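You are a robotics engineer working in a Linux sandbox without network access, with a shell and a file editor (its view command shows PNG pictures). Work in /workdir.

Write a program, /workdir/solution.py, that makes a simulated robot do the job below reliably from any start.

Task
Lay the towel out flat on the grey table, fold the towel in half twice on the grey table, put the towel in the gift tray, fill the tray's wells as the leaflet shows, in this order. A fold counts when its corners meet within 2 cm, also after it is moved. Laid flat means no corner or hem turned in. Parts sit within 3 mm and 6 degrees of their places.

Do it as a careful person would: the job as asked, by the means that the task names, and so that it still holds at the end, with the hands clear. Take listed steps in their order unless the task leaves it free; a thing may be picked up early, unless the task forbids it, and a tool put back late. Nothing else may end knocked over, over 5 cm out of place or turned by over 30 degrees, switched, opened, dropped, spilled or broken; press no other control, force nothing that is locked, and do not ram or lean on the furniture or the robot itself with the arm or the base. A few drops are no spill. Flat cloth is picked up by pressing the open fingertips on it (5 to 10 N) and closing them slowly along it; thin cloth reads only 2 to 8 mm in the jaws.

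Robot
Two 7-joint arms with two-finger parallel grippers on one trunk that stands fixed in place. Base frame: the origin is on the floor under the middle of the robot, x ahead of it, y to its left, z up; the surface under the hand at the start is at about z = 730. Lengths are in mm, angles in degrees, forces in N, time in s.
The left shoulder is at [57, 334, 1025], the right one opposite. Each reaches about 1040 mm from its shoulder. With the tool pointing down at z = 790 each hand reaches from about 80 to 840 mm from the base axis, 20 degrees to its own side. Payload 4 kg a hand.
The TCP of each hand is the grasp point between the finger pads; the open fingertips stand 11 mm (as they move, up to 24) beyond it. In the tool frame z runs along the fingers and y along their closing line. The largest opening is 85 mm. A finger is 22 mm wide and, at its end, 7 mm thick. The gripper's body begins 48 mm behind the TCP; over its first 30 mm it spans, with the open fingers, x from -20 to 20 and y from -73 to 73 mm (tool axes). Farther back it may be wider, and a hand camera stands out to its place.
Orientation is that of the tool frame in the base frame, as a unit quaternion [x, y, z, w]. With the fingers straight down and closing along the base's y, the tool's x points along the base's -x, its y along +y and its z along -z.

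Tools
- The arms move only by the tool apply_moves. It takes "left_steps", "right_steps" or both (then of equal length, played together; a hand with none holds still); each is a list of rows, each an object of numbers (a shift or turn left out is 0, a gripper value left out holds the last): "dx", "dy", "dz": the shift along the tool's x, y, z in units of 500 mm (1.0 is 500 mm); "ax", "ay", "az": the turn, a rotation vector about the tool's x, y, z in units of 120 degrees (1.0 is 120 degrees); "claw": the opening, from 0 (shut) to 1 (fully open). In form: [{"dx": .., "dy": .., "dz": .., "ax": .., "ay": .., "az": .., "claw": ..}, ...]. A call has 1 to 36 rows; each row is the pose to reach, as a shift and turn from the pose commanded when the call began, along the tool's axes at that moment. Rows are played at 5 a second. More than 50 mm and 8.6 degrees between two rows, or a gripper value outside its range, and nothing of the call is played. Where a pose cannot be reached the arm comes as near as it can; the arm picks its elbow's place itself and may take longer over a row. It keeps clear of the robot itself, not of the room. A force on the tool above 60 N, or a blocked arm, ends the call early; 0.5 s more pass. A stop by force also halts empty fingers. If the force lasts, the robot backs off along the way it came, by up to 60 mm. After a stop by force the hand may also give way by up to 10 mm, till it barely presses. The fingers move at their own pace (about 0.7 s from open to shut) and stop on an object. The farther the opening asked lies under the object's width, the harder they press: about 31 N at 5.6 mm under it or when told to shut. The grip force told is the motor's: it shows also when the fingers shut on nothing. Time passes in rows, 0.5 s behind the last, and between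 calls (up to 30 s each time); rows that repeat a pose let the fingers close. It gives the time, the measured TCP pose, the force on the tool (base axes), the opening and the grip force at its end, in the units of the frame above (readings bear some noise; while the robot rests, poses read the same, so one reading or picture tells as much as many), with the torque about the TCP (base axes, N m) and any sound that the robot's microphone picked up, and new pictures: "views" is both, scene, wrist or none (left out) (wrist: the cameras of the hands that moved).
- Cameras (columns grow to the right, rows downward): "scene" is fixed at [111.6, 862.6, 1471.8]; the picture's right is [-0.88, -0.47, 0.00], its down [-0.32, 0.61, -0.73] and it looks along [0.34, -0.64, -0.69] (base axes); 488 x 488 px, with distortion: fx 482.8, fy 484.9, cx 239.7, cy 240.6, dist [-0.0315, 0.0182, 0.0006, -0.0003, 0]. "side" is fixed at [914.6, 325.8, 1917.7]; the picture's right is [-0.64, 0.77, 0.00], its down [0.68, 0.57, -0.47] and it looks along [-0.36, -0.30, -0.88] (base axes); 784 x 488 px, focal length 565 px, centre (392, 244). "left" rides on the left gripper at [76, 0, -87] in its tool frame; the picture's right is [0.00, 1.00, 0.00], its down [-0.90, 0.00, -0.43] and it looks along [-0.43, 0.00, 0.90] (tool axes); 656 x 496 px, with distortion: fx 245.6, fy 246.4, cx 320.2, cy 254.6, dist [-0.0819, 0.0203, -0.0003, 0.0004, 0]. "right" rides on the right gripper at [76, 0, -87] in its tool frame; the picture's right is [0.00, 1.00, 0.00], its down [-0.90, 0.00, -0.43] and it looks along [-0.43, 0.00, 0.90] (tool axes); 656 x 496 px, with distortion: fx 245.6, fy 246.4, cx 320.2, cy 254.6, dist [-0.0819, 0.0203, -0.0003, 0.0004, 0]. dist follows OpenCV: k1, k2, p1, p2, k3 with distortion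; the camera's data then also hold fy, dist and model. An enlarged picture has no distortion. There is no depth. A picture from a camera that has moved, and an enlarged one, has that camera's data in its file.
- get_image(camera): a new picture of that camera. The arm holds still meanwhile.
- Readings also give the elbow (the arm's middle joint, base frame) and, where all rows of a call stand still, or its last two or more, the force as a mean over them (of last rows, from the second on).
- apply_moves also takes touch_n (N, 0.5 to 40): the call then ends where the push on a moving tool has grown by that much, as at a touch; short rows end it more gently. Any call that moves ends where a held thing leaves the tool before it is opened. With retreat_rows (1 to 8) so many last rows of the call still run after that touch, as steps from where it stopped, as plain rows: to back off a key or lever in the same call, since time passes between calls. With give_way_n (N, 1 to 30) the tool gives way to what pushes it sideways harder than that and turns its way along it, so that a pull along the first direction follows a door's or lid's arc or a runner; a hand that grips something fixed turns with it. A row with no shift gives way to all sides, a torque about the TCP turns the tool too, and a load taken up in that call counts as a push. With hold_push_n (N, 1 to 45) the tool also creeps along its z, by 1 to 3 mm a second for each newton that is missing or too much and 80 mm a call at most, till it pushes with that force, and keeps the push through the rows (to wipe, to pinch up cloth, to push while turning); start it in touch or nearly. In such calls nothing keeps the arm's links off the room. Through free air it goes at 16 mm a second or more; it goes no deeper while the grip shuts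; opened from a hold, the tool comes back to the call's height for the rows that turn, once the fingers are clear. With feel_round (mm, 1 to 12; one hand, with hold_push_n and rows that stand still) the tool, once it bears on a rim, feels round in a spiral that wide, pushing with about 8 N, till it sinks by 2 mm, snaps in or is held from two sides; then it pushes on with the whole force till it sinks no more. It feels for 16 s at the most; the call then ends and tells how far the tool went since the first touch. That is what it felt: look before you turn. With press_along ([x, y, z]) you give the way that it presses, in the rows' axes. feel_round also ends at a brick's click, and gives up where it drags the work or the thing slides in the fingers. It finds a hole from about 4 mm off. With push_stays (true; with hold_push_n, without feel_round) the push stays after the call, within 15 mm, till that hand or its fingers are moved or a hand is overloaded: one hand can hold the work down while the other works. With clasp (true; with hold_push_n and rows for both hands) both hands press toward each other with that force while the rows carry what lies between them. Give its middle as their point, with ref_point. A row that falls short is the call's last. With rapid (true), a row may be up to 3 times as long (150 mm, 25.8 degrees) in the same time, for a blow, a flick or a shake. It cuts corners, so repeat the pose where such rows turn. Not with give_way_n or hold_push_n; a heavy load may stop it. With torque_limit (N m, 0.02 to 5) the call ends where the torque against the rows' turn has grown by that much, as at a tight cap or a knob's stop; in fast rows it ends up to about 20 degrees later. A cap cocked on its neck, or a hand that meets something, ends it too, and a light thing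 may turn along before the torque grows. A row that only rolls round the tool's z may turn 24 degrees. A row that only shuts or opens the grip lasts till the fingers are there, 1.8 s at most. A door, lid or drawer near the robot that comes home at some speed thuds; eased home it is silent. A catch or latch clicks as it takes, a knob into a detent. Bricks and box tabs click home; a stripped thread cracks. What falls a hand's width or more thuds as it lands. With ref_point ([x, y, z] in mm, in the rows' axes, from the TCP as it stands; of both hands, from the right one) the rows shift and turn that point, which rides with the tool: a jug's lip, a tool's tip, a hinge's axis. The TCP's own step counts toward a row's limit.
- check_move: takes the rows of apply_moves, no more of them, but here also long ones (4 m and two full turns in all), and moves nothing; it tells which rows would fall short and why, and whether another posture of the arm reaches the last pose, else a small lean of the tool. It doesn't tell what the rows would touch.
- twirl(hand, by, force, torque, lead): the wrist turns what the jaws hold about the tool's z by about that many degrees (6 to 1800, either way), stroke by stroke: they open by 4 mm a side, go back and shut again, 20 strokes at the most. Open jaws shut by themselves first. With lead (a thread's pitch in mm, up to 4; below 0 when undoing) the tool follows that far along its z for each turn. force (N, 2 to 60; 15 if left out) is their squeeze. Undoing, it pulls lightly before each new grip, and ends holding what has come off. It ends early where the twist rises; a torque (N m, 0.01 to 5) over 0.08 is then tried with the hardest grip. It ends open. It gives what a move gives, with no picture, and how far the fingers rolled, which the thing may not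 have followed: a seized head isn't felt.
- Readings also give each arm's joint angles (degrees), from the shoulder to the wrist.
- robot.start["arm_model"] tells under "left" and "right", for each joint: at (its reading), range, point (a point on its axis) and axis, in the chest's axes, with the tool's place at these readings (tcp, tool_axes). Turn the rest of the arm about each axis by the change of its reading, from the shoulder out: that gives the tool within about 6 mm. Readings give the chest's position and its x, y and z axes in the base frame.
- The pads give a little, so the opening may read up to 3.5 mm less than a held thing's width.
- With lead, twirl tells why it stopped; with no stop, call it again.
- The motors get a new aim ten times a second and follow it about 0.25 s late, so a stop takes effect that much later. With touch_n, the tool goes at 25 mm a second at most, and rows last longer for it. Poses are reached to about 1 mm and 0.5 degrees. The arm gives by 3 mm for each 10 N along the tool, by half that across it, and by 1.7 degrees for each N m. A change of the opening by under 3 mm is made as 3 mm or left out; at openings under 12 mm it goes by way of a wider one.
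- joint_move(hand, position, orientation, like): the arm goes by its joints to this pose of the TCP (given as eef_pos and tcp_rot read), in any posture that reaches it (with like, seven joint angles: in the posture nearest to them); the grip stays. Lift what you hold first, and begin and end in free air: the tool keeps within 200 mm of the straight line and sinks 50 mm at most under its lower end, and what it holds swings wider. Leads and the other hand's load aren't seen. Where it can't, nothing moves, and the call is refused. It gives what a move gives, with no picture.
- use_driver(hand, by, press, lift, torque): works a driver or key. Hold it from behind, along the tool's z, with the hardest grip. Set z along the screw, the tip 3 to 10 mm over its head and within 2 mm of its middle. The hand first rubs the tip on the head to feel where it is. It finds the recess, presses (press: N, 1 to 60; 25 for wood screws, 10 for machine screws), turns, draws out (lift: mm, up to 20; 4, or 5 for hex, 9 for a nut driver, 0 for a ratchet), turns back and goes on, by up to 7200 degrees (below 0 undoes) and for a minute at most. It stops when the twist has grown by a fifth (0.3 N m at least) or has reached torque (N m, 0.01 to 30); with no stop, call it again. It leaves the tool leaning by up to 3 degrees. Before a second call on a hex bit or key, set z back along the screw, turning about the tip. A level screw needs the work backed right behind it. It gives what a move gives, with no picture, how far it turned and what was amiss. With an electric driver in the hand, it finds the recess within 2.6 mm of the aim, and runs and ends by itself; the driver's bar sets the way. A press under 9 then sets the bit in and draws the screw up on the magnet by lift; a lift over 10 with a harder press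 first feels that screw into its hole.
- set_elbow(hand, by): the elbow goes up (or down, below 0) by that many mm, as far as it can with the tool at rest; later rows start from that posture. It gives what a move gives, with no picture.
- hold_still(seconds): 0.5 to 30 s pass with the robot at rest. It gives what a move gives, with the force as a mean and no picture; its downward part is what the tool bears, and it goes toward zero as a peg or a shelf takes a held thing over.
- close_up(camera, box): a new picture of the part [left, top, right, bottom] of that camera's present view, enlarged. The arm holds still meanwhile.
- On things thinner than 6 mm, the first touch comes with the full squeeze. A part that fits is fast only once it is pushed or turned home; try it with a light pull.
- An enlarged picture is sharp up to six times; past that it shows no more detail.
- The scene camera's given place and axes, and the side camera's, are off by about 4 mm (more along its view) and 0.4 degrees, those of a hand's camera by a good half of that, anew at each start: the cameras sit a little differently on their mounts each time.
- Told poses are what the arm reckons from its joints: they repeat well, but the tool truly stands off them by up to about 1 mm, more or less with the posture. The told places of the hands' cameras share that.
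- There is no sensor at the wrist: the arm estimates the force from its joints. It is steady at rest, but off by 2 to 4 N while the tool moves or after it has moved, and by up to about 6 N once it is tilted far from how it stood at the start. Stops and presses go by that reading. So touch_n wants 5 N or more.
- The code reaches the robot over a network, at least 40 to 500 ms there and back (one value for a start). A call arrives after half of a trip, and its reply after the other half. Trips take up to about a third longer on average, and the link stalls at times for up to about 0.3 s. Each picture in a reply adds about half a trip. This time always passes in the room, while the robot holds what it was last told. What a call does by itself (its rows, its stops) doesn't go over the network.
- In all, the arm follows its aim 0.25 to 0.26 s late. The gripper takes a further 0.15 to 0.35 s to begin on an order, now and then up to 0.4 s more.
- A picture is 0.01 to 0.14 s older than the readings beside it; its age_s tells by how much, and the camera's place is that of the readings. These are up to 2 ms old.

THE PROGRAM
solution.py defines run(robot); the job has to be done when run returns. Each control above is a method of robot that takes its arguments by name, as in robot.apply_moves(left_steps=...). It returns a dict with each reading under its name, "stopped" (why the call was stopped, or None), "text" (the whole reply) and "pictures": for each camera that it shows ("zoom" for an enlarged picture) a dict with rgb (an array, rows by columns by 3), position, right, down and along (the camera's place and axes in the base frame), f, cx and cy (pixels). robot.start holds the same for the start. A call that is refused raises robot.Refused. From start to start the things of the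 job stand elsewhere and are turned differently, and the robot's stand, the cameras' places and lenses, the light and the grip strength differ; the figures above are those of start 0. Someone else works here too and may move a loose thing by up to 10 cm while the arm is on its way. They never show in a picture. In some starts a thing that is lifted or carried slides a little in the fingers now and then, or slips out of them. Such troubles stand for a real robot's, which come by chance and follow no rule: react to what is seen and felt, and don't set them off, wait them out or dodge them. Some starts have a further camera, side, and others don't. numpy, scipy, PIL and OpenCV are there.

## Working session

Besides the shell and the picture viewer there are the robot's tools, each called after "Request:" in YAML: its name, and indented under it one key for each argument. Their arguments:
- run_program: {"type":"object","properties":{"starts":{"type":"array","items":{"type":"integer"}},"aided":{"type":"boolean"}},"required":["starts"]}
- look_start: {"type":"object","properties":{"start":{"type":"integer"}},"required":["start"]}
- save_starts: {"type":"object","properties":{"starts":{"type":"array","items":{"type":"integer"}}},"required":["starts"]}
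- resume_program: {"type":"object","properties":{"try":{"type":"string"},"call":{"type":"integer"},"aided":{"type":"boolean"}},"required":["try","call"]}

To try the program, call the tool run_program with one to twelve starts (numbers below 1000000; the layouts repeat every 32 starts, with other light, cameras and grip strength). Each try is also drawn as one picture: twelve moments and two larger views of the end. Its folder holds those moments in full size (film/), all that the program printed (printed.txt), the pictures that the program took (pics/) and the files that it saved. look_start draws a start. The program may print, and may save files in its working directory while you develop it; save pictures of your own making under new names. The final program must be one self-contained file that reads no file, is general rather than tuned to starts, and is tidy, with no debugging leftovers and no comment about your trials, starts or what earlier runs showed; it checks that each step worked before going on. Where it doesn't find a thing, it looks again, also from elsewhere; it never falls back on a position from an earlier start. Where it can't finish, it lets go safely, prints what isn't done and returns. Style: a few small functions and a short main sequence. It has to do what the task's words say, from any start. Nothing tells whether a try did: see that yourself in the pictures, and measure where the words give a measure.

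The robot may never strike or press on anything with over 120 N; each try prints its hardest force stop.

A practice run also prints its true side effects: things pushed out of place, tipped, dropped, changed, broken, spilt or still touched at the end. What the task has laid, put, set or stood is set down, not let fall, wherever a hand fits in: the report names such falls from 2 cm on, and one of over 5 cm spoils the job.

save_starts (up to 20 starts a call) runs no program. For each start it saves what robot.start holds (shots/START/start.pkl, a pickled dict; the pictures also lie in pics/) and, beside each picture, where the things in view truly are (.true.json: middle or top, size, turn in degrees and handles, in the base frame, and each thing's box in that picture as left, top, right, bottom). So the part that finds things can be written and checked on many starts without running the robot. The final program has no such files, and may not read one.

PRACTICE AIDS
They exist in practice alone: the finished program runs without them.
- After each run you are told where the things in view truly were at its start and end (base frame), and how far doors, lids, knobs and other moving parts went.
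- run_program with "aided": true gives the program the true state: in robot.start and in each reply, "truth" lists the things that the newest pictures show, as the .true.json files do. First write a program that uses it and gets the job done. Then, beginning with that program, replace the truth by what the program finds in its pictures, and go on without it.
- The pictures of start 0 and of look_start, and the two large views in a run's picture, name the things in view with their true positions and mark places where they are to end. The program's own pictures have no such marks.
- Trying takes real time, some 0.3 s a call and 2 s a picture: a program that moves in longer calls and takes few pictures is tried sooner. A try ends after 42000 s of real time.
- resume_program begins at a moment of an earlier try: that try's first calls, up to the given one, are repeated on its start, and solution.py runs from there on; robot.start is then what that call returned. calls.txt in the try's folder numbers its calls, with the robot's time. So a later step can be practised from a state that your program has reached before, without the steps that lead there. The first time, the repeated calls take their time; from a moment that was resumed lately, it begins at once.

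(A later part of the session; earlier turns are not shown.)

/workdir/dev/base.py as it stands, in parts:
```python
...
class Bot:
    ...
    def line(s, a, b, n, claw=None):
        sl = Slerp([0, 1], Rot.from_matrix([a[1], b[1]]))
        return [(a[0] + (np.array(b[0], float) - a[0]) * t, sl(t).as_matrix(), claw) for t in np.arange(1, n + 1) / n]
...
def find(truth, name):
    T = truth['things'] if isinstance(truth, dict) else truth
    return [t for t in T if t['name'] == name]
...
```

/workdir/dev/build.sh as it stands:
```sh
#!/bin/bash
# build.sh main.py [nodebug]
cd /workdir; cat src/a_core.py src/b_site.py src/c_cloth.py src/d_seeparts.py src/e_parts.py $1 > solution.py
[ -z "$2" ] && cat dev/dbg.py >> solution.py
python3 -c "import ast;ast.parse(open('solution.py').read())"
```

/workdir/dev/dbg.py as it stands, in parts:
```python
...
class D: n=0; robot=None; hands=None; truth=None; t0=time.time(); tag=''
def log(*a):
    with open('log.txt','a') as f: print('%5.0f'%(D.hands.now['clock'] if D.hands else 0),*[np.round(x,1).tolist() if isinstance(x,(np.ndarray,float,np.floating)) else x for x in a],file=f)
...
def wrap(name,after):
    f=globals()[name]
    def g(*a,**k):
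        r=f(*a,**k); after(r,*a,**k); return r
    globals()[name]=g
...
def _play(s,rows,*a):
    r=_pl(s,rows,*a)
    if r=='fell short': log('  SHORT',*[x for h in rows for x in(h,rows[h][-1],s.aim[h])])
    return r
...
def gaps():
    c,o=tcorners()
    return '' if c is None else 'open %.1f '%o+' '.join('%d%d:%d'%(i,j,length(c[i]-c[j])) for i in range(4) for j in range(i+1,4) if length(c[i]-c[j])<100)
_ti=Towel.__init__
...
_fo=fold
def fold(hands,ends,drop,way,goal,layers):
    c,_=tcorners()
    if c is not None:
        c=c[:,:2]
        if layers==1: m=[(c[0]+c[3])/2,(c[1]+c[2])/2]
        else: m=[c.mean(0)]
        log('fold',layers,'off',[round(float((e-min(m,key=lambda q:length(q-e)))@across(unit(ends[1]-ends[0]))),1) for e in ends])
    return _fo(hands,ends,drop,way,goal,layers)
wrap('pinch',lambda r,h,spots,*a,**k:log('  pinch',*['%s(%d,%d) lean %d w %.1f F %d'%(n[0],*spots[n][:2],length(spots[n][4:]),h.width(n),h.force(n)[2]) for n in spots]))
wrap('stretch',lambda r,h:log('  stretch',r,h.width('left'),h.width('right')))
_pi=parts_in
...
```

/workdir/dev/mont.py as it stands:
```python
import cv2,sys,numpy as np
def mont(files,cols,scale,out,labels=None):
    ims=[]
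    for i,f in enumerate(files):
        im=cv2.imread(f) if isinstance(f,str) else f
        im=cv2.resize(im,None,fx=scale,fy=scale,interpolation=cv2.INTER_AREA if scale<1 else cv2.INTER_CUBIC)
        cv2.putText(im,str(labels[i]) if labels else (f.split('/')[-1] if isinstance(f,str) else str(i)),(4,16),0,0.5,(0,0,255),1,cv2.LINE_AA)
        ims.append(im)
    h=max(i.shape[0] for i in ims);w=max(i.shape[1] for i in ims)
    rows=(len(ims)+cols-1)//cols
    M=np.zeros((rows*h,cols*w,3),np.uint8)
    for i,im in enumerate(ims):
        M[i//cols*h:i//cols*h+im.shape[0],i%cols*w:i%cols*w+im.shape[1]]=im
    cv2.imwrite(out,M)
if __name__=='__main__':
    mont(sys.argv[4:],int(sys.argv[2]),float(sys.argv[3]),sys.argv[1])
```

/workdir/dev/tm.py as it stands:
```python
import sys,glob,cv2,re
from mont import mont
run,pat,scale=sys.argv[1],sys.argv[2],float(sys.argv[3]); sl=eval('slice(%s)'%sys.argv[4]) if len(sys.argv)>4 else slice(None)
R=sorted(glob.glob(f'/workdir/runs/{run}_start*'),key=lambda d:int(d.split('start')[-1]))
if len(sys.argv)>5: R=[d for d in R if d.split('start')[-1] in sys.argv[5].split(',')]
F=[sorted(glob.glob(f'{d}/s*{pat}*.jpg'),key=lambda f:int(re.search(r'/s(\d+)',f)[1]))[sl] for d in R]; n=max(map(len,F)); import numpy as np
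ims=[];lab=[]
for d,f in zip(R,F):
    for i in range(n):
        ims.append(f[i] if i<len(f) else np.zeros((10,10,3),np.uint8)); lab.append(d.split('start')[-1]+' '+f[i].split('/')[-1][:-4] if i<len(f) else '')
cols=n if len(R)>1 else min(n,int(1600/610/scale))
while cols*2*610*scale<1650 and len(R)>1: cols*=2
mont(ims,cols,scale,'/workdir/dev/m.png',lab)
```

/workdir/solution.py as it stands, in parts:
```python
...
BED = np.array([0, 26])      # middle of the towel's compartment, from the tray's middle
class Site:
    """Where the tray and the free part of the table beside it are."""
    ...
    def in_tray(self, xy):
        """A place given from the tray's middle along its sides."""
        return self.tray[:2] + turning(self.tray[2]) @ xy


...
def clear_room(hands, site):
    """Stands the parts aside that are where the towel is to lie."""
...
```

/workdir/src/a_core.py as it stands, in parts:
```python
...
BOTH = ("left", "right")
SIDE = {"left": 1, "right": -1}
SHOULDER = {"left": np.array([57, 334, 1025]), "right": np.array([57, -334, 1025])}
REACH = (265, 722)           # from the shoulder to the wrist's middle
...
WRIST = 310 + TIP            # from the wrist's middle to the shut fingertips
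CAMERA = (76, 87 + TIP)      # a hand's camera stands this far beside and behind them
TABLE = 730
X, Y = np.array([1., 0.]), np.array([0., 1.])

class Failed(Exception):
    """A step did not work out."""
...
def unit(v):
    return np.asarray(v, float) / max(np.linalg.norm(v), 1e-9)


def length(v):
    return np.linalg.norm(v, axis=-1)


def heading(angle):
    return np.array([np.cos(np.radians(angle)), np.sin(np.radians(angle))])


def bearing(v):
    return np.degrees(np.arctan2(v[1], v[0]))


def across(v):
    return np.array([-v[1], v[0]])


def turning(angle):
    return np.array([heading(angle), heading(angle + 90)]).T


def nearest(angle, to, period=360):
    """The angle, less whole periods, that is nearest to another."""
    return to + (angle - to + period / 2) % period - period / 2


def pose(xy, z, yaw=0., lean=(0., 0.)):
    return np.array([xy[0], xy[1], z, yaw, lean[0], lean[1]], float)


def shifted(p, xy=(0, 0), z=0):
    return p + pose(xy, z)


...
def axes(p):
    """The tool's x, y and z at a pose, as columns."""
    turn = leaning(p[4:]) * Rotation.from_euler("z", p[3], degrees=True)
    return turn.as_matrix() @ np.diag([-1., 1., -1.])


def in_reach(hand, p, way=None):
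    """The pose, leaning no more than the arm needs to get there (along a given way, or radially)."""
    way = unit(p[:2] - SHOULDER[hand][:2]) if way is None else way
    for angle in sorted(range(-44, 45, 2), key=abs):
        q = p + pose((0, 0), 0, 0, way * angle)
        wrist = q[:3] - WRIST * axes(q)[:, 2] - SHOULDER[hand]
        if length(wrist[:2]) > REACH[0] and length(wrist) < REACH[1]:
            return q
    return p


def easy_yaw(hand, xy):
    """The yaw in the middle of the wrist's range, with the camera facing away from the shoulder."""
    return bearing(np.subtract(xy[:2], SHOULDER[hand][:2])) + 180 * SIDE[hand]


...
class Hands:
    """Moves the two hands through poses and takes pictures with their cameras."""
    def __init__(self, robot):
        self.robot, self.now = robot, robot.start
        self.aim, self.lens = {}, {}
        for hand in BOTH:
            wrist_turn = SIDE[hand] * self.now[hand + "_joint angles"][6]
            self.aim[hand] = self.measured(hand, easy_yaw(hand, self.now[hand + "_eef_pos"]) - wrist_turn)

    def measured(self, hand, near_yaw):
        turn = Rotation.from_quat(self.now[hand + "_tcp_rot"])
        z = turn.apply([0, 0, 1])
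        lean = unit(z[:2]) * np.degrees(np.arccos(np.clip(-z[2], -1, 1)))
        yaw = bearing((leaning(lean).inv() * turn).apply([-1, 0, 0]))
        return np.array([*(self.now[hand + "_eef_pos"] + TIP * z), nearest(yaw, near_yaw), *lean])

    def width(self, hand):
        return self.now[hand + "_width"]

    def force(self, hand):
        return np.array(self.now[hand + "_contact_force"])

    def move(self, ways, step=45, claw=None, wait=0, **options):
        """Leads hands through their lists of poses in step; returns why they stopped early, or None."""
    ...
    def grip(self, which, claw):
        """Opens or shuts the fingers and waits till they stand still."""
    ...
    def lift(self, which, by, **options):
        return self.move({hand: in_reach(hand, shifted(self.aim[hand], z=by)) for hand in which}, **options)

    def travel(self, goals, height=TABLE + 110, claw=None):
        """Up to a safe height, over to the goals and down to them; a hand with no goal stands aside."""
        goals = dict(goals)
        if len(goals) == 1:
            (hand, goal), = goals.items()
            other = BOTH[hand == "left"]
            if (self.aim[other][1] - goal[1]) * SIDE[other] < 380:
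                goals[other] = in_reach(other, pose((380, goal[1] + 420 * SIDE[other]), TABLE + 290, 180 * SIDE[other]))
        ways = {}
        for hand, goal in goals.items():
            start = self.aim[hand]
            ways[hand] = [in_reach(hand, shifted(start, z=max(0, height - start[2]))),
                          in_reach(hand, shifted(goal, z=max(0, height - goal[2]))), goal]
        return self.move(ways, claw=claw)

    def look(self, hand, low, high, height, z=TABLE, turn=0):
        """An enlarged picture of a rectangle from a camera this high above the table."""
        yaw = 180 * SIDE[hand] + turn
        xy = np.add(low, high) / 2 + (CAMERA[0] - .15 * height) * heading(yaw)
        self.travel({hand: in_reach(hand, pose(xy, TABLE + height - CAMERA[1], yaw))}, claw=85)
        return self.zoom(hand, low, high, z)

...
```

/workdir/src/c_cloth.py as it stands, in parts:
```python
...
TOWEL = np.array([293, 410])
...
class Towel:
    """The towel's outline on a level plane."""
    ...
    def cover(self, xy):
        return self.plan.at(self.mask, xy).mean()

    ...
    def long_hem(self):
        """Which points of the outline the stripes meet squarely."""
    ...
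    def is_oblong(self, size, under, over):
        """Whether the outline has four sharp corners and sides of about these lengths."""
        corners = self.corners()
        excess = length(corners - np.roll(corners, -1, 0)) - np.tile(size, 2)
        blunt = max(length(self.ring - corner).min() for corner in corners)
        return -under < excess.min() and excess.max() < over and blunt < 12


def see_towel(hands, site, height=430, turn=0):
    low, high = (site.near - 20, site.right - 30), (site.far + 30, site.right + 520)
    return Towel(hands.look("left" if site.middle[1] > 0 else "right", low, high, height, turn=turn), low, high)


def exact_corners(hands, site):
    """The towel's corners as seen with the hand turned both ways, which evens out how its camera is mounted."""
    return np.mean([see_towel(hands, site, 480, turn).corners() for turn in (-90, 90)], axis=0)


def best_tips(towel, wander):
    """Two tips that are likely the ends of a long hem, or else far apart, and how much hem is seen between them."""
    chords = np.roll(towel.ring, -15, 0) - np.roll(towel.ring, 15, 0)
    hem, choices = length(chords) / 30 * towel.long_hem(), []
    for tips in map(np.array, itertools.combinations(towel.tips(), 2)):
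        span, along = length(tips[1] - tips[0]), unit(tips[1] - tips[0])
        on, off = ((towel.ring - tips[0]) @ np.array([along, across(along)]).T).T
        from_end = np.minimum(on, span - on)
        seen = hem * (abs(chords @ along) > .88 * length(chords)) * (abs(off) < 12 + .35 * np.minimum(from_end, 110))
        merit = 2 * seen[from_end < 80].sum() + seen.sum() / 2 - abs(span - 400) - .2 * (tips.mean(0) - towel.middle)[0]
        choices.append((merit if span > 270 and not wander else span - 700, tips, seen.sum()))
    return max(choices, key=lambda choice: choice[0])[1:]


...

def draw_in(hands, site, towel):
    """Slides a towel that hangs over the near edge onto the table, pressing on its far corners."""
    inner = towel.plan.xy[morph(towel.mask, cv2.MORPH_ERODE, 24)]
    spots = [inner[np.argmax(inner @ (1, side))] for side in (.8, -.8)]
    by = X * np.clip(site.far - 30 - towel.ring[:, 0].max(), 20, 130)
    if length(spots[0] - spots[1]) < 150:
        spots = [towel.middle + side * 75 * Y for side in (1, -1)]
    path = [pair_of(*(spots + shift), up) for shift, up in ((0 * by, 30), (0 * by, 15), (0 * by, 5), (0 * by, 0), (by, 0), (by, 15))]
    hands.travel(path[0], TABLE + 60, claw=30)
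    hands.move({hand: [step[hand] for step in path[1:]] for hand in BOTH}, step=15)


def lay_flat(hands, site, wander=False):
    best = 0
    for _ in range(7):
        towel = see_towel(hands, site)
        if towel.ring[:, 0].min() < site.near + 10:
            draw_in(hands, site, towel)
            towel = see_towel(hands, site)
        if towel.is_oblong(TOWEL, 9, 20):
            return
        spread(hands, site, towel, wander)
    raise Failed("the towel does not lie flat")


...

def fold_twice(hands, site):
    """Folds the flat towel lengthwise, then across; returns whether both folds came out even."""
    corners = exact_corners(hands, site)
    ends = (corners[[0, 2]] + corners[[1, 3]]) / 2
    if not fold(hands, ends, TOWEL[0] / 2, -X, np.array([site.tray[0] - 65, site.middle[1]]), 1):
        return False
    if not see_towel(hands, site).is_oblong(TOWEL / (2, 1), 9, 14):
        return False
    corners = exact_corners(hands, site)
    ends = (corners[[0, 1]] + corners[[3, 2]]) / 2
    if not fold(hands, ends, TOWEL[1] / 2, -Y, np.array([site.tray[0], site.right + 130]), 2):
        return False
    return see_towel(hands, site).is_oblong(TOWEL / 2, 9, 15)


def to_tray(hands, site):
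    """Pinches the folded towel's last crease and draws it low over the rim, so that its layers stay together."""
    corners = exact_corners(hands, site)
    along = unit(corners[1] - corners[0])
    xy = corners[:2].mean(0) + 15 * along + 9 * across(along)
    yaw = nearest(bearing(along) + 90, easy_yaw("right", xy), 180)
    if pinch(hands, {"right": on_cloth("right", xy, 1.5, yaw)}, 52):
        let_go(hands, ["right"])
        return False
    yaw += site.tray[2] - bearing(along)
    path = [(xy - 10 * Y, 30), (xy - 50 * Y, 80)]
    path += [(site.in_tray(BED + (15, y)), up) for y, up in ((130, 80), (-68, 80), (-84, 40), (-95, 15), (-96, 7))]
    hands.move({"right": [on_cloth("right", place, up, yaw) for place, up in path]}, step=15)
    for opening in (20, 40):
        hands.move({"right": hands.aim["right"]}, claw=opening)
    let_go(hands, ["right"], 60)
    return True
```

View /workdir/dev/m.png

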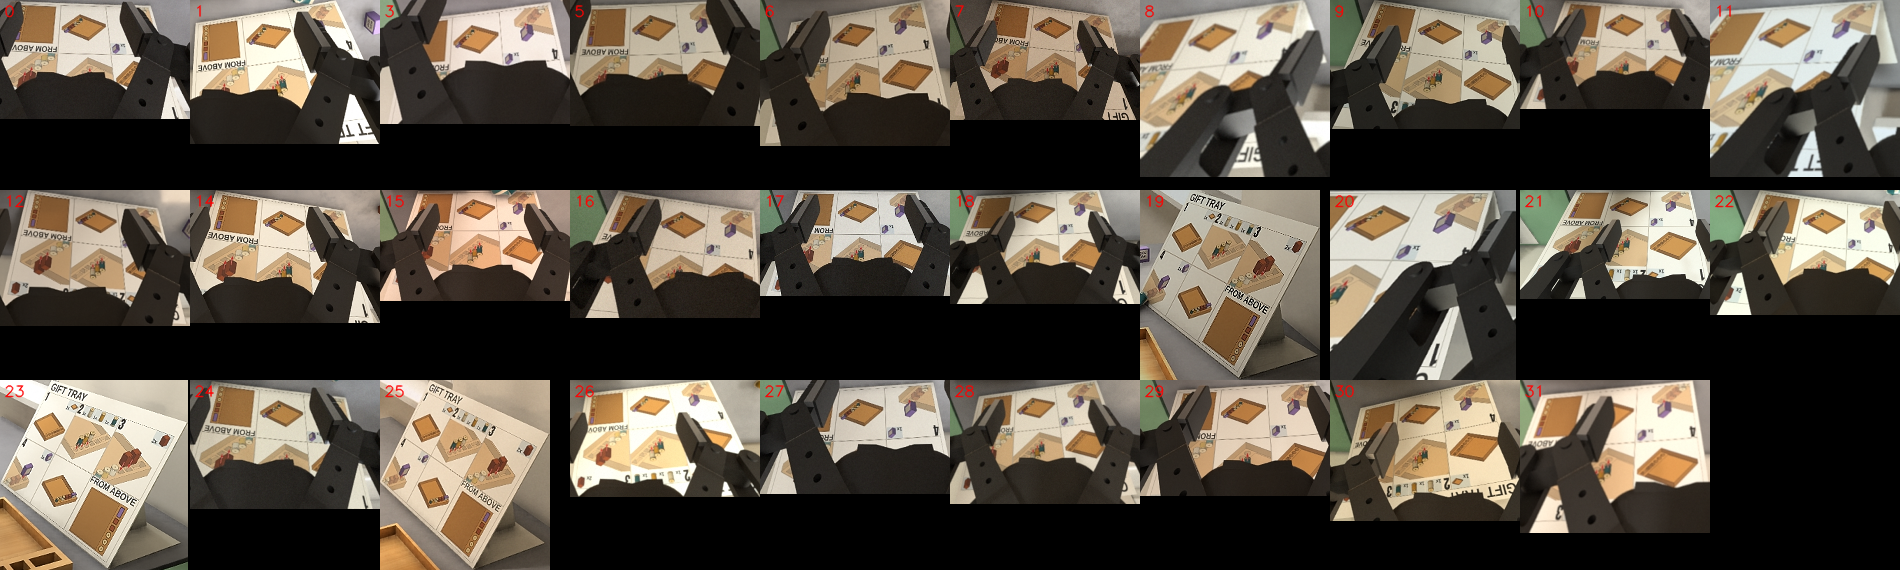

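```bash
cd /workdir; python3 - <<'E'
s=open('src/a_core.py').read()
s=s.replace('''SIDE = {"left": 1, "right": -1}
''','''OTHER = {"left": "right", "right": "left"}
SIDE = {"left": 1, "right": -1}
''')
s=s.replace('''TABLE = 730
''','''ELBOW_UP = [0, 20, 0, 80, 0, 80, 0]
TABLE = 730
''')
a=s.index('def in_reach'); b=s.index('def easy_yaw')
s=s[:a]+'''def reaches(hand, p):
    wrist = p[:3] - WRIST * axes(p)[:, 2] - SHOULDER[hand]
    return length(wrist[:2]) > REACH[0] and length(wrist) < REACH[1]


def in_reach(hand, p, way=None):
    """The pose, leaning no more than the arm needs to get there (along a given way, or radially)."""
    way = unit(p[:2] - SHOULDER[hand][:2]) if way is None else way
    leans = (p + pose((0, 0), 0, 0, way * angle) for angle in sorted(range(-44, 45, 2), key=abs))
    return next((q for q in leans if reaches(hand, q)), p)


'''+s[b:]
s=s.replace('''        for hand in BOTH:
            wrist_turn =''','''        for hand in BOTH:
            if self.now[hand + "_joint angles"][1] < 0:
                self.untwist(hand)
            wrist_turn =''')
s=s.replace('''    def measured(self''','''    def untwist(self, hand):
        """Brings an arm whose shoulder is bent backward into the usual posture."""
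        try:
            self.now = self.robot.joint_move(hand=hand, position=[*map(float, self.now[hand + "_eef_pos"][:2]), TABLE + 400],
                                             orientation=[1, 0, 0, 0], like=ELBOW_UP)
        except self.robot.Refused as refusal:
            print(f"The {hand} arm keeps its posture: {refusal}")

    def measured(self''',1)
a=s.index('    def travel'); b=s.index('        ways = {}\n        for hand, goal in goals')
s=s[:a]+'''    def out_of_way(self, hand, y):
        """The goal, if it needs one, that takes the other hand clear of a hand at this y."""
        other = OTHER[hand]
        aside = in_reach(other, pose((380, y + 420 * SIDE[other]), TABLE + 290, 180 * SIDE[other]))
        return {other: aside} if (self.aim[other][1] - y) * SIDE[other] < 380 else {}

    def travel(self, goals, height=TABLE + 110, claw=None):
        """Up to a safe height, over to the goals and down to them; a hand with no goal stands aside."""
        if len(goals) == 1:
            (hand, goal), = goals.items()
            goals = {**goals, **self.out_of_way(hand, goal[1])}
'''+s[b:]
open('src/a_core.py','w').write(s)

s=open('src/c_cloth.py').read()
s=s.replace("site.right + 520)","site.right + 550)")
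a=s.index('def best_tips'); b=s.index('def draw_in')
s=s[:a]+'''def best_tips(towel):
    """Two tips that are likely the ends of a long hem, or else far apart, and whether a whole hem is seen between them."""
    chords = np.roll(towel.ring, -15, 0) - np.roll(towel.ring, 15, 0)
    hem, choices = length(chords) / 30 * towel.long_hem(), []
    for tips in map(np.array, itertools.combinations(towel.tips(), 2)):
        span, along = length(tips[1] - tips[0]), unit(tips[1] - tips[0])
        on, off = ((towel.ring - tips[0]) @ np.array([along, across(along)]).T).T
        from_end = np.minimum(on, span - on)
        seen = hem * (abs(chords @ along) > .88 * length(chords)) * (abs(off) < 12 + .35 * np.minimum(from_end, 110))
        merit = 2 * seen[from_end < 80].sum() + seen.sum() / 2 - abs(span - 400) - .2 * (tips.mean(0) - towel.middle)[0]
        choices.append((merit if span > 270 else span - 700, tips, seen.sum() > 320))
    return max(choices, key=lambda choice: choice[0])[1:]


# ---------------------------------------------------------------- handling the towel

def on_cloth(hand, xy, up, yaw, lean=(0, 0)):
    """The pose with both fingertips this far above the table; it leans only across their closing line."""
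    p = in_reach(hand, pose(xy, TABLE + up, yaw, lean), heading(yaw))
    return shifted(p, z=10 * np.sin(np.radians(length(p[4:]))))


def pair_of(first, second, up):
    """Poses for the hands at two places, closing across the line between them; close together, they keep back to back."""
    out = unit(first - second)
    if (out[1] if abs(out[1]) > .35 else out[0] * (first + second)[1]) < 0:
        first, second, out = second, first, -out
    span, poses = length(first - second), {}
    for hand, xy, way in (("left", first, -out), ("right", second, out)):
        easy = easy_yaw(hand, xy)
        yaw = nearest(bearing(way), easy)
        if span > 290 or abs(yaw - easy) > 165:
            yaw = nearest(yaw, easy + (nearest(bearing(out), 90) - 90) / 2, 180)
        poses[hand] = on_cloth(hand, xy, up, yaw, 7 * way * (span < 170))
    return poses


def holding(hands):
    return [hand for hand in BOTH if 1 < hands.width(hand) < 15]


def pinch(hands, spots, opening=48):
    """Presses the fingertips on the cloth and shuts them; returns whether all these hands hold it."""
    if hands.travel({hand: shifted(p, z=40) for hand, p in spots.items()}, claw=opening):
        return False
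    if hands.move({hand: [shifted(p, z=up) for up in (20, 6, 1, 0)] for hand, p in spots.items()}, step=25, wait=1):
        return False
    hands.grip(spots, 0)
    return set(spots) <= set(holding(hands))


def let_go(hands, which, opening=40):
    hands.move({hand: hands.aim[hand] for hand in which}, claw=opening)
    hands.lift(which, 70, step=25)


def spot_at(towel, tip, along, depth):
    """Where to pinch close to a tip so that both fingers bear on cloth."""
    patch = np.array([a * along + b * across(along) for a in range(-12, 13, 4) for b in range(-30, 31, 5)])
    near = [tip + (a, b) for a in range(-80, 81, 2) for b in range(-80, 81, 2) if depth <= np.hypot(a, b) < 36 + depth]
    return max(near, key=lambda xy: towel.cover(xy + patch) - .008 * length(xy - tip))


def take_tips(hands, towel, tips):
    """Pinches two tips, or failing that one."""
    for depth, both in ((0, True), (20, True), (10, False), (40, False)):
        spots = pair_of(*(spot_at(towel, tip, unit(tips[0] - tips[1]), depth) for tip in tips), -1.5)
        if not both:
            hand = min(BOTH, key=lambda h: abs(length(spots[h][:2] - SHOULDER[h][:2]) - 450))
            spots = {hand: spots[hand]}
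        if all(reaches(hand, p) for hand, p in spots.items()):
            if pinch(hands, spots):
                return
            let_go(hands, spots)


def gap_of(hands):
    return hands.aim["left"][:2] - hands.aim["right"][:2]


def lead(hands, path, step=25):
    """Leads both hands along (middle, height, gap from the right hand to the left one, lean)."""
    ways, before = {hand: [] for hand in BOTH}, bearing(gap_of(hands))
    for (middle, up, gap, lean), hand in itertools.product(path, BOTH):
        yaw = hands.aim[hand][3] + nearest(bearing(gap) - before, 0)
        apart = -7 * SIDE[hand] * unit(gap) * (length(gap) < 170)
        ways[hand].append(in_reach(hand, pose(middle + SIDE[hand] * gap / 2, TABLE + up, yaw, lean + apart)))
    return hands.move(ways, step=step)


def hang_up(hands, site):
    """Lifts the towel clear of the table, with the hands side by side."""
    gap, middle = gap_of(hands), (hands.aim["left"][:2] + hands.aim["right"][:2]) / 2
    turn = nearest(90 - bearing(gap), 0)
    return lead(hands, [(middle + t * (site.middle - middle), 100 + 250 * t, turning(t * turn) @ gap, 0 * X)
                        for t in (0, .33, .67, 1)], 35)


def stretch(hands, most):
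    """Parts the hands step by step till the cloth begins to pull."""
    pulls = []
    while length(gap_of(hands)) < most and len(holding(hands)) == 2:
        if hands.move({hand: shifted(hands.aim[hand], 6 * SIDE[hand] * Y) for hand in BOTH}, wait=1):
            return
        pulls.append((hands.force("right") - hands.force("left"))[1] / 2)
        D.pulls.append('%d:%.1f'%(length(gap_of(hands)),pulls[-1]))
        if pulls[-1] > np.median(pulls) + 2.5:
            return


def lay_down(hands, site, to_edge):
    """Draws the hanging towel out on the table; a hem led to the near edge drops there and so cannot stay turned in."""
    gap = gap_of(hands)
    way, end, slack = (-X, site.near + 5, 0) if to_edge else (X, site.far - 40, 40)
    end = np.array([end, max(site.middle[1], site.right + 50 + gap[1] / 2)])
    path = [(335, 310, 0), (335, 275, 0), (240, 215, 0), (20, 15, 0), (0, 3, slack)]
    return lead(hands, [(np.maximum(end - way * back, (min(220, end[0]), end[1])), up, gap - less * Y, 0 * X)
                        for back, up, less in path], 30)


def trail(hands, site, hand):
    """Lays the towel down from one hand, so that the corner that hung lowest comes to lie bare."""
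    way, yaw = -SIDE[hand] * Y, nearest(90, easy_yaw(hand, site.middle), 180)
    path = [in_reach(hand, pose(site.middle + on * way, TABLE + up, yaw))
            for on, up in ((-190, 420), (-150, 370), (170, 20), (190, 3))]
    let_go(hands, [OTHER[hand]])
    hands.travel({hand: hands.aim[hand], **hands.out_of_way(hand, path[-1][1])})
    hands.move({hand: path}, step=30)


def set_down(hands, site):
    """Lets go of the towel, lowering it first if it hangs."""
    held = holding(hands)
    if held and max(hands.aim[hand][2] for hand in held) > TABLE + 20:
        hands.move({hand: in_reach(hand, pose(np.maximum(hands.aim[hand][:2], (site.near + 60, site.right + 40)),
                                              TABLE + 12, hands.aim[hand][3])) for hand in held}, step=20)
    let_go(hands, BOTH)


def spread(hands, site, towel, afresh):
    """Lifts the towel by two tips and lays it down again; by one if it is to start afresh or a side is turned in."""
    tips, whole_hem = best_tips(towel)
    take_tips(hands, towel, tips)
    doubled = whole_hem and max(map(hands.width, BOTH)) > 3.5
    if len(holding(hands)) == 2 and not (afresh or doubled):
        to_edge = whole_hem and (towel.middle - tips[0]) @ across(gap_of(hands)) < 0
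        if not hang_up(hands, site):
            stretch(hands, length(gap_of(hands)) + 5 if whole_hem else 445)
        if len(holding(hands)) == 2 and not lay_down(hands, site, to_edge):
            return let_go(hands, BOTH)
    if holding(hands):
        trail(hands, site, min(holding(hands), key=hands.width))
    set_down(hands, site)


'''+s[b:]
a=s.index('def lay_flat'); b=s.index('def fold_twice')
s=s[:a]+'''def lay_flat(hands, site):
    for count in range(1, 12):
        towel = see_towel(hands, site)
        if towel.ring[:, 0].min() < site.near + 10:
            draw_in(hands, site, towel)
            towel = see_towel(hands, site)
        if towel.is_oblong(TOWEL, 9, 20):
            return
        spread(hands, site, towel, count % 8 == 0)
    raise Failed("the towel does not lie flat")


def fold(hands, site, ends, drop, way, goal, layers):
    """Lifts the towel by the ends of its middle line and lays the hanging halves down, the crease at a goal."""
    inward = (19 - 3 * layers) * unit(ends[1] - ends[0])
    if pinch(hands, pair_of(ends[0] + inward, ends[1] - inward, layers - 2.5)):
        gap = 1.025 * gap_of(hands)
        square = across(way) * np.sign(gap @ across(way)) * length(gap)
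        path = [(drop + 55, drop + 25, 0), (drop + 30, drop - 5, 0), (60, 35, 20), (20, 8, 25), (0, 2, 25)]
        if not (lead(hands, [(ends.mean(0), drop + 25, gap, 0 * X)])
                or lead(hands, [(goal - way * back, up, square, -way * lean) for back, up, lean in path])):
            let_go(hands, BOTH, 30)
            hands.move({hand: shifted(hands.aim[hand], SIDE[hand] * 50 * unit(square), 40) for hand in BOTH})
            return
    set_down(hands, site)


'''+s[b:]
a=s.index('def fold_twice'); b=s.index('def to_tray')
s=s[:a]+'''def fold_twice(hands, site):
    """Folds the flat towel lengthwise, then across; returns whether both folds came out even."""
    corners = exact_corners(hands, site)
    ends = (corners[[0, 2]] + corners[[1, 3]]) / 2
    fold(hands, site, ends, TOWEL[0] / 2, -X, np.array([site.tray[0] - 65, site.middle[1]]), 1)
    if not see_towel(hands, site).is_oblong(TOWEL / (2, 1), 9, 14):
        return False
    corners = exact_corners(hands, site)
    ends = (corners[[0, 1]] + corners[[3, 2]]) / 2
    fold(hands, site, ends, TOWEL[1] / 2, -Y, np.array([site.tray[0], site.right + 130]), 2)
    return see_towel(hands, site).is_oblong(TOWEL / 2, 9, 15)


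'''+s[b:]
s=s.replace('''    if pinch(hands, {"right": on_cloth("right", xy, 1.5, yaw)}, 52):''','''    if not pinch(hands, {"right": on_cloth("right", xy, 1.5, yaw)}, 52):''')
open('src/c_cloth.py','w').write(s)

s=open('dev/dbg.py').read()
s=s.replace("tag=''\ndef log","tag=''; pulls=[]\ndef log")
s=s.replace("def fold(hands,ends,drop,way,goal,layers):","def fold(hands,site,ends,drop,way,goal,layers):").replace("_fo(hands,ends,","_fo(hands,site,ends,")
s=s.replace("wrap('stretch',lambda r,h:log('  stretch',r,h.width('left'),h.width('right')))","""wrap('stretch',lambda r,h,m:(log('  stretch',*D.pulls[:1],*D.pulls[1:][-5:],'w',h.width('left'),h.width('right')),open('pulls.txt','a').write(' '.join(D.pulls)+'\\n'),D.pulls.clear()))
wrap('trail',lambda r,h,s,hand:log('  trail',hand))
wrap('draw_in',lambda r,*a:log('  draw_in'))
wrap('lay_down',lambda r,h,s,e:e and log('  to edge'))
def leaflet():
    r=D.robot.get_image(camera='scene'); t=[t for t in r.get('truth') or [] if 'leaf' in t['name']]
    if t:
        b=np.clip(t[0]['box'],0,487); cv2.imwrite('leaflet.jpg',D.robot.close_up(camera='scene',box=[int(b[0]),int((b[1]+b[3])/2-20),int(b[2]),int(b[3])])['pictures']['zoom']['rgb'][...,::-1])""")
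s=s.replace("'open %.1f '%o","'open %.2f '%o")
s=s.replace("log('  SHORT',*[x for h in rows for x in(h,rows[h][-1],s.aim[h])])","log('  SHORT',*[x for h in rows for x in(h[0],rows[h][-1].round().astype(int).tolist(),'at',s.aim[h][:4].round().astype(int).tolist())],s.now['text'][s.now['text'].find('short')-60:][:200].replace('\\n',' '))")
open('dev/dbg.py','w').write(s)
E
cat > dev/x1.py <<'E'
def run(robot):
    hands=Hands(robot); site=Site(hands); log('site',site.tray,site.near,site.far,site.right,site.left)
    clear_room(hands,site)
    lay_flat(hands,site)
    if not fold_twice(hands,site): return
    to_tray(hands,site)
    c=site.in_tray(BED); Towel(hands.look('right',c-180,c+180,330),c-180,c+180,TABLE+12); leaflet()
E
cat > dev/lg.sh <<'E'
#!/bin/bash
# lg.sh RUN [starts] : short log
for d in $(ls -d /workdir/runs/$1_start* | sort -t t -k3 -n); do s=${d##*start}; [ -n "$2" ] && [[ ",$2," != *",$s,"* ]] && continue; echo "== $s"; grep -v -E "${3:-_parts|^ *[0-9]+ pick}" $d/log.txt | sed -E 's/^ +//; s/  +/ /g; s/, /,/g; s/_towel #[0-9]+//; s/ lean 0//g; s/ F -?[0-9]+//g; s/share //; s/sides //' | cut -c1-230 | awk '{k=$2} k==p&&k=="SHORT"{next} {p=k; print}'; done
E
chmod +x dev/lg.sh; dev/build.sh dev/x1.py; python3 -m pyflakes solution.py 2>/dev/null | head
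```

```text
(no output)
```

Request:
run_program:
  starts: [2,9,11,12,17,19]
  aided: true

```text
start 2: the program ran to its end; ended at 487 s after 228 calls; force stops 0; side effects: none; picture: runs/028_start2/film.png
truly, at the start (base frame, mm): towel middle [548.0, 311.0, 758.0], its own corners [[507.0, 412.0, 740.0], [512.0, 295.0, 731.0], [506.0, 214.0, 732.0], [636.0, 366.0, 735.0]], 18% lying open; grey table top [665.0, 205.0, 730.0], turned -90.0 degrees; gift tray top [525.0, -99.0, 735.0], turned -90.0 degrees; cedar block middle [736.0, 401.0, 752.0], turned -174.0 degrees; cedar block middle [609.0, 543.0, 752.0], turned 125.0 degrees; soap bar middle [431.0, 669.0, 752.0], turned -126.0 degrees; teal mending spool middle [667.0, 510.0, 753.0], turned 28.0 degrees; yellow mending spool middle [651.0, 598.0, 753.0], turned 160.0 degrees; cream mending spool middle [449.0, 567.0, 753.0], turned 78.0 degrees; gift tray middle [525.0, -125.0, 745.0], turned -90.0 degrees
truly, at the end (base frame, mm): towel middle [570.0, 268.0, 735.0], its own corners [[496.0, 54.0, 747.0], [440.0, 455.0, 735.0], [633.0, 446.0, 737.0], [631.0, 85.0, 759.0]], 69% lying open; grey table top [665.0, 205.0, 730.0], turned -90.0 degrees; gift tray top [493.0, -89.0, 735.0], turned -80.0 degrees; cedar block middle [672.0, 667.0, 752.0], turned -152.0 degrees; cedar block middle [582.0, 637.0, 752.0], turned 134.0 degrees; soap bar middle [431.0, 669.0, 752.0], turned -126.0 degrees; teal mending spool middle [386.0, 608.0, 753.0], turned 52.0 degrees; yellow mending spool middle [651.0, 598.0, 753.0], turned 160.0 degrees; cream mending spool middle [491.0, 607.0, 753.0], turned 80.0 degrees; gift tray leaflet middle [852.0, 65.0, 863.0], turned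 -91.0 degrees; gift tray middle [498.0, -114.0, 745.0], turned -80.0 degrees

start 9: the program ran to its end; ended at 525 s after 215 calls; force stops 0; side effects: none; picture: runs/028_start9/film.png
truly, at the start (base frame, mm): towel middle [440.0, -19.0, 756.0], its own corners [[423.0, 93.0, 740.0], [387.0, -10.0, 731.0], [370.0, -110.0, 735.0], [486.0, 64.0, 731.0]], 20% lying open; grey table top [515.0, -95.0, 730.0], turned -90.0 degrees; gift tray top [375.0, -399.0, 735.0], turned -90.0 degrees; cedar block middle [297.0, 160.0, 752.0], turned 97.0 degrees; cedar block middle [598.0, 228.0, 752.0], turned 114.0 degrees; soap bar middle [374.0, 186.0, 752.0], turned 32.0 degrees; teal mending spool middle [365.0, 252.0, 753.0], turned 62.0 degrees; yellow mending spool middle [266.0, 329.0, 753.0], turned 153.0 degrees; cream mending spool middle [408.0, 354.0, 753.0], turned -137.0 degrees; gift tray leaflet middle [677.0, -360.0, 863.0], turned -100.0 degrees; gift tray middle [375.0, -425.0, 745.0], turned -90.0 degrees
truly, at the end (base frame, mm): towel middle [398.0, -22.0, 733.0], its own corners [[472.0, -225.0, 740.0], [466.0, 146.0, 734.0], [276.0, 189.0, 734.0], [265.0, -222.0, 732.0]], 78% lying open; grey table top [515.0, -95.0, 730.0], turned -90.0 degrees; gift tray top [375.0, -399.0, 735.0], turned -90.0 degrees; cedar block middle [580.0, 311.0, 752.0], turned 130.0 degrees; cedar block middle [625.0, 235.0, 752.0], turned 115.0 degrees; soap bar middle [626.0, 147.0, 752.0], turned 37.0 degrees; teal mending spool middle [491.0, 312.0, 753.0], turned 74.0 degrees; yellow mending spool middle [266.0, 329.0, 753.0], turned 153.0 degrees; cream mending spool middle [408.0, 354.0, 753.0], turned -137.0 degrees; gift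 tray leaflet middle [677.0, -360.0, 863.0], turned -100.0 degrees; gift tray middle [375.0, -425.0, 745.0], turned -90.0 degrees

start 11: the program ran to its end; ended at 449 s after 187 calls; force stops 0; side effects: none; picture: runs/028_start11/film.png
truly, at the start (base frame, mm): towel middle [471.0, 316.0, 756.0], its own corners [[419.0, 425.0, 735.0], [435.0, 302.0, 731.0], [428.0, 191.0, 733.0], [506.0, 394.0, 736.0]], 20% lying open; grey table top [565.0, 305.0, 730.0], turned -90.0 degrees; gift tray top [425.0, 1.0, 735.0], turned -90.0 degrees; cedar block middle [458.0, 727.0, 752.0], turned -41.0 degrees; cedar block middle [310.0, 525.0, 752.0], turned -30.0 degrees; soap bar middle [491.0, 544.0, 752.0], turned -54.0 degrees; teal mending spool middle [300.0, 594.0, 753.0], turned 26.0 degrees; yellow mending spool middle [681.0, 698.0, 753.0], turned -70.0 degrees; cream mending spool middle [394.0, 652.0, 753.0], turned 168.0 degrees; gift tray middle [425.0, -25.0, 745.0], turned -90.0 degrees; gift tray leaflet middle [707.0, 217.0, 863.0], turned -86.0 degrees
truly, at the end (base frame, mm): towel middle [432.0, 332.0, 736.0], its own corners [[518.0, 405.0, 731.0], [494.0, 434.0, 735.0], [478.0, 450.0, 731.0], [515.0, 411.0, 732.0]], 28% lying open; grey table top [565.0, 305.0, 730.0], turned -90.0 degrees; gift tray top [425.0, 1.0, 735.0], turned -90.0 degrees; cedar block middle [458.0, 727.0, 752.0], turned -41.0 degrees; cedar block middle [538.0, 706.0, 752.0], turned -29.0 degrees; soap bar middle [675.0, 540.0, 752.0], turned -62.0 degrees; teal mending spool middle [299.0, 706.0, 753.0], turned 35.0 degrees; yellow mending spool middle [681.0, 698.0, 753.0], turned -70.0 degrees; cream mending spool middle [374.0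, 736.0, 753.0], turned 177.0 degrees; gift tray middle [425.0, -25.0, 745.0], turned -90.0 degrees; stretcher middle [480.0, -282.0, 747.0], turned 0.0 degrees; hand wheel middle [300.0, -310.0, 761.0], turned 90.0 degrees; gift tray leaflet middle [707.0, 217.0, 863.0], turned -86.0 degrees; loom beam middle [474.0, -340.0, 743.0], turned -90.0 degrees

start 12: the program ran to its end; ended at 254 s after 118 calls; force stops 0; side effects: none; picture: runs/028_start12/film.png
truly, at the start (base frame, mm): towel middle [399.0, -152.0, 751.0], its own corners [[354.0, -34.0, 731.0], [392.0, -148.0, 733.0], [337.0, -254.0, 736.0], [493.0, -93.0, 731.0]], 23% lying open; grey table top [515.0, -145.0, 730.0], turned -90.0 degrees; gift tray top [375.0, -449.0, 735.0], turned -90.0 degrees; cedar block middle [535.0, 218.0, 752.0], turned -171.0 degrees; cedar block middle [334.0, 240.0, 752.0], turned 19.0 degrees; soap bar middle [699.0, 83.0, 752.0], turned 82.0 degrees; teal mending spool middle [238.0, 108.0, 753.0], turned 129.0 degrees; yellow mending spool middle [597.0, 104.0, 753.0], turned 122.0 degrees; cream mending spool middle [407.0, 266.0, 753.0], turned -132.0 degrees; gift tray middle [375.0, -475.0, 745.0], turned -90.0 degrees; gift tray leaflet middle [684.0, -277.0, 863.0], turned -99.0 degrees
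truly, at the end (base frame, mm): towel middle [362.0, -104.0, 735.0], its own corners [[445.0, -6.0, 731.0], [440.0, -21.0, 731.0], [378.0, 19.0, 733.0], [378.0, 18.0, 743.0]], 29% lying open; grey table top [515.0, -145.0, 730.0], turned -90.0 degrees; gift tray top [375.0, -449.0, 735.0], turned -90.0 degrees; cedar block middle [563.0, 259.0, 752.0], turned -166.0 degrees; cedar block middle [334.0, 240.0, 752.0], turned 19.0 degrees; soap bar middle [699.0, 83.0, 752.0], turned 82.0 degrees; teal mending spool middle [488.0, 289.0, 753.0], turned 175.0 degrees; yellow mending spool middle [638.0, 139.0, 753.0], turned 126.0 degrees; cream mending spool middle [407.0, 266.0, 753.0], turned -132.0 degrees; gift tray leaflet middle [684.0, -277.0, 863.0], turned -99.0 degrees; gift tray middle [375.0, -475.0, 745.0], turned -90.0 degrees

start 17: the program ran to its end; ended at 363 s after 155 calls; force stops 0; side effects: none; picture: runs/028_start17/film.png
truly, at the start (base frame, mm): towel middle [421.0, -228.0, 754.0], its own corners [[349.0, -118.0, 741.0], [432.0, -259.0, 731.0], [356.0, -314.0, 736.0], [504.0, -179.0, 731.0]], 22% lying open; grey table top [565.0, -295.0, 730.0], turned -90.0 degrees; gift tray top [425.0, -599.0, 735.0], turned -90.0 degrees; cedar block middle [419.0, 82.0, 752.0], turned -85.0 degrees; cedar block middle [448.0, -58.0, 752.0], turned -79.0 degrees; soap bar middle [592.0, 45.0, 752.0], turned 70.0 degrees; teal mending spool middle [289.0, 107.0, 753.0], turned -164.0 degrees; yellow mending spool middle [480.0, 19.0, 753.0], turned 154.0 degrees; cream mending spool middle [301.0, -147.0, 753.0], turned -139.0 degrees; gift tray leaflet middle [733.0, -495.0, 863.0], turned -91.0 degrees; gift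 tray middle [425.0, -625.0, 745.0], turned -90.0 degrees
truly, at the end (base frame, mm): towel middle [412.0, -253.0, 739.0], its own corners [[498.0, -154.0, 731.0], [479.0, -209.0, 731.0], [432.0, -130.0, 735.0], [420.0, -124.0, 732.0]], 29% lying open; grey table top [565.0, -295.0, 730.0], turned -90.0 degrees; gift tray top [425.0, -599.0, 735.0], turned -90.0 degrees; cedar block middle [439.0, 160.0, 752.0], turned -74.0 degrees; cedar block middle [590.0, 131.0, 752.0], turned -55.0 degrees; soap bar middle [679.0, 41.0, 752.0], turned 74.0 degrees; teal mending spool middle [289.0, 107.0, 753.0], turned -164.0 degrees; yellow mending spool middle [499.0, 116.0, 753.0], turned 164.0 degrees; cream mending spool middle [364.0, 147.0, 753.0], turned -101.0 degrees

start 19: the program ran to its end; ended at 484 s after 212 calls; force stops 0; side effects: none; picture: runs/028_start19/film.png
truly, at the start (base frame, mm): towel middle [655.0, 48.0, 754.0], its own corners [[632.0, 175.0, 731.0], [611.0, 33.0, 731.0], [566.0, -81.0, 736.0], [753.0, 91.0, 749.0]], 21% lying open; grey table top [715.0, 55.0, 730.0], turned -90.0 degrees; gift tray top [575.0, -249.0, 735.0], turned -90.0 degrees; cedar block middle [525.0, 372.0, 752.0], turned -154.0 degrees; cedar block middle [676.0, 504.0, 752.0], turned -70.0 degrees; soap bar middle [816.0, 382.0, 752.0], turned -81.0 degrees; teal mending spool middle [703.0, 414.0, 753.0], turned 175.0 degrees; yellow mending spool middle [493.0, 306.0, 753.0], turned -145.0 degrees; cream mending spool middle [536.0, 515.0, 753.0], turned -84.0 degrees; gift tray middle [575.0, -275.0, 745.0], turned -90.0 degrees; gift tray leaflet middle [883.0, -95.0, 863.0], turned -77.0 degrees
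truly, at the end (base frame, mm): towel middle [575.0, 89.0, 741.0], its own corners [[510.0, 125.0, 738.0], [626.0, 230.0, 744.0], [547.0, 228.0, 731.0], [534.0, -64.0, 747.0]], 35% lying open; grey table top [715.0, 55.0, 730.0], turned -90.0 degrees; gift tray top [575.0, -249.0, 735.0], turned -90.0 degrees; cedar block middle [599.0, 456.0, 752.0], turned -145.0 degrees; cedar block middle [676.0, 504.0, 752.0], turned -70.0 degrees; soap bar middle [816.0, 382.0, 752.0], turned -81.0 degrees; teal mending spool middle [735.0, 456.0, 753.0], turned 179.0 degrees; yellow mending spool middle [465.0, 455.0, 753.0], turned -125.0 degrees; cream mending spool middle [536.0, 515.0, 753.0], turned -84.0 degrees; gift tray middle [575.0, -275.0, 745.0], turned -90.0 degrees; gift tray leaflet middle [883.0, -95.0, 863.0], turned -77.0 degrees; hand wheel middle [450.0, -560.0, 761.0], turned 90.0 degrees; thumb nut middle [450.0, -630.0, 736.0], turned -90.0 degrees; thumb nut middle [450.0, -690.0, 736.0], turned -90.0 degrees; heddle block middle [450.0, -750.0, 762.0], turned -90.0 degrees; stretcher middle [630.0, -532.0, 747.0], turned 0.0 degrees
```

```bash
cd /workdir; python3 dev/tm.py 028 'towel' 0.27; dev/lg.sh 028 | grep -E "==|stretch|SHORT|STOP|CRASH|END|fold|trail"
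```

```text
== 2
105 stretch 194:0.1 314:0.6 326:0.5 338:0.8 350:2.5 362:3.1 w 5.1 4.1
136 stretch 298:0.3 310:0.1 322:0.3 334:0.8 346:0.8 358:3.7 w 4.1 8.5
176 trail left
197 stretch 299:0.9 311:3.1 323:6.1 w 3.7 2.4
231 stretch 332:0.5 380:-0.3 392:1.5 404:1.3 416:2.8 428:3.3 w 3.7 2.7
263 stretch 282:3.7 294:7.0 306:10.8 w 6.1 2.7
294 stretch 372:0.5 384:1.6 396:5.3 w 4.4 4.4
335 trail left
368 STOP stopped in row 1 (right hand): the held thing left the tool; the commanded pose is now the measured one at [574.1,301.3,756.1] [483.4,36.5,757.7]
402 trail left
445 stretch 321:-0.5 357:0.6 369:1.0 381:2.2 393:2.2 405:5.7 w 4.1 4.1
478 stretch 339:-1.4 351:1.2 363:4.0 w 2.7 3.7
487 CRASH Failed('the towel does not lie flat') [('run',983),('run',880),('lay_flat',646)]
487 END real 1642
== 9
62 STOP stopped in row 6 (left hand): the held thing left the tool; the commanded pose is now the measured one at [533.8,160.4,832.8] [480.3,-300.3,1129.4]
144 stretch 191:0.4 299:1.5 311:2.0 323:2.9 335:3.0 347:4.2 w 4.8 3.6
181 stretch 311:1.6 323:2.1 335:2.7 347:7.3 w 2.8 4.8
218 stretch 346:0.6 358:0.9 370:2.0 382:2.2 394:4.2 406:6.5 w 3.2 3.2
255 stretch 353:1.0 365:1.2 377:2.2 389:4.0 401:7.0 w 3.2 2.4
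292 stretch 411:2.1 423:2.4 435:2.1 447:4.5 w 3.2 2.8
328 stretch 377:1.5 389:2.6 401:5.9 w 4.0 2.4
360 stretch 385:1.1 w 2.8 2.8
409 SHORT l [234,165,730,92,0,6] at [233,164,841,92] r [380,-644,1020,-180,0,0] at [373,-615,1009,-174] row 15 (row 15: joint 1 at its end (1 is at the shoulder); short by 32.0 mm and 6.0 degrees) left joints allow a turn about th
416 trail left
420 SHORT l [360,-224,803,90,0,0] at [361,-224,780,90] r [373,-615,1079,-174,0,-1] at [374,-615,1045,-174] n: row 2 (row 2: joint 1 at its end (1 is at the shoulder); short by 11.0 mm and 0.0 degrees) left joints allow a turn abou
445 stretch 317:0.7 329:2.6 341:5.8 w 3.6 4.0
480 stretch 276:2.6 288:5.2 300:9.2 w 2.4 2.0
516 stretch 343:1.6 355:1.4 367:4.0 379:6.8 w 2.4 2.8
525 CRASH Failed('the towel does not lie flat') [('run',983),('run',880),('lay_flat',646)]
525 END real 1789
== 11
124 stretch 201:0.2 381:2.4 393:0.8 405:1.3 417:3.3 429:5.2 w 3.6 3.6
162 stretch 351:1.3 363:1.8 375:3.3 387:4.2 399:8.8 w 3.1 2.7
192 stretch 387:1.6 w 2.3 2.3
243 trail left
272 stretch 333:1.4 345:1.5 357:4.5 w 2.7 4.8
306 stretch 356:0.5 368:1.2 380:5.2 w 2.7 3.6
337 stretch 395:1.1 w 2.3 2.3
372 fold 1 off [3.3,0.1]
412 fold 2 off [-5.0,-5.0]
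448 END real 1210
== 12
94 stretch 227:2.4 287:3.2 299:3.2 311:3.1 323:4.5 335:6.1 w 2.8 7.2
126 stretch 358:3.0 370:6.2 382:8.3 394:10.0 w 3.6 2.8
154 stretch 381:5.8 w 2.8 2.8
187 fold 1 off [0.8,-0.1]
223 fold 2 off [3.2,3.2]
253 SHORT l [267,-201,842,0,7,25] at [287,-201,827,0] r [493,-201,842,-180,-7,25] at [494,-200,843,-180] he arm can: row 2 (row 2: the arm would meet the other arm; short by 25.0 mm and 0.0 degrees) right_eef_pos: [497.2,-210.7,86
254 END real 596
== 17
117 stretch 205:-0.3 253:-0.2 265:0.4 277:1.4 289:1.4 301:3.4 w 6.1 3.2
151 stretch 291:0.2 303:1.3 315:5.5 w 4.8 2.9
181 stretch 365:0.2 w 2.9 2.9
222 stretch 386:0.0 w 2.9 2.9
251 stretch 392:4.1 w 2.9 2.6
284 fold 1 off [4.0,-2.6]
325 fold 2 off [0.8,0.8]
362 END real 864
== 19
106 stretch 216:0.7 408:0.1 420:0.9 432:2.5 444:3.0 456:4.9 w 2.7 3.2
140 stretch 324:1.4 336:5.2 348:10.1 w 4.4 2.7
173 STOP stopped in row 2 (right hand): the held thing left the tool; the commanded pose is now the measured one at [558.7,253.7,1104.4] [559.0,-32.7,1103.8]
174 stretch 262:4.5 274:4.7 w 3.2 0.0
192 trail left
217 stretch 274:1.9 286:5.2 298:9.3 w 5.6 3.6
253 stretch 311:1.1 323:1.6 335:1.4 347:1.4 359:3.0 371:4.3 w 3.6 5.6
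296 stretch 339:0.8 399:0.3 411:1.2 423:1.9 435:2.6 447:4.2 w 5.3 2.0
329 stretch 379:0.9 391:0.7 403:3.8 w 2.7 11.2
372 trail left
404 stretch 305:0.6 329:1.1 341:1.5 353:2.1 365:3.2 377:4.9 w 2.7 6.0
439 stretch 334:1.1 346:2.5 358:5.2 w 2.7 4.4
481 trail left
484 CRASH Failed('the towel does not lie flat') [('run',983),('run',880),('lay_flat',646)]
484 END real 1609
```

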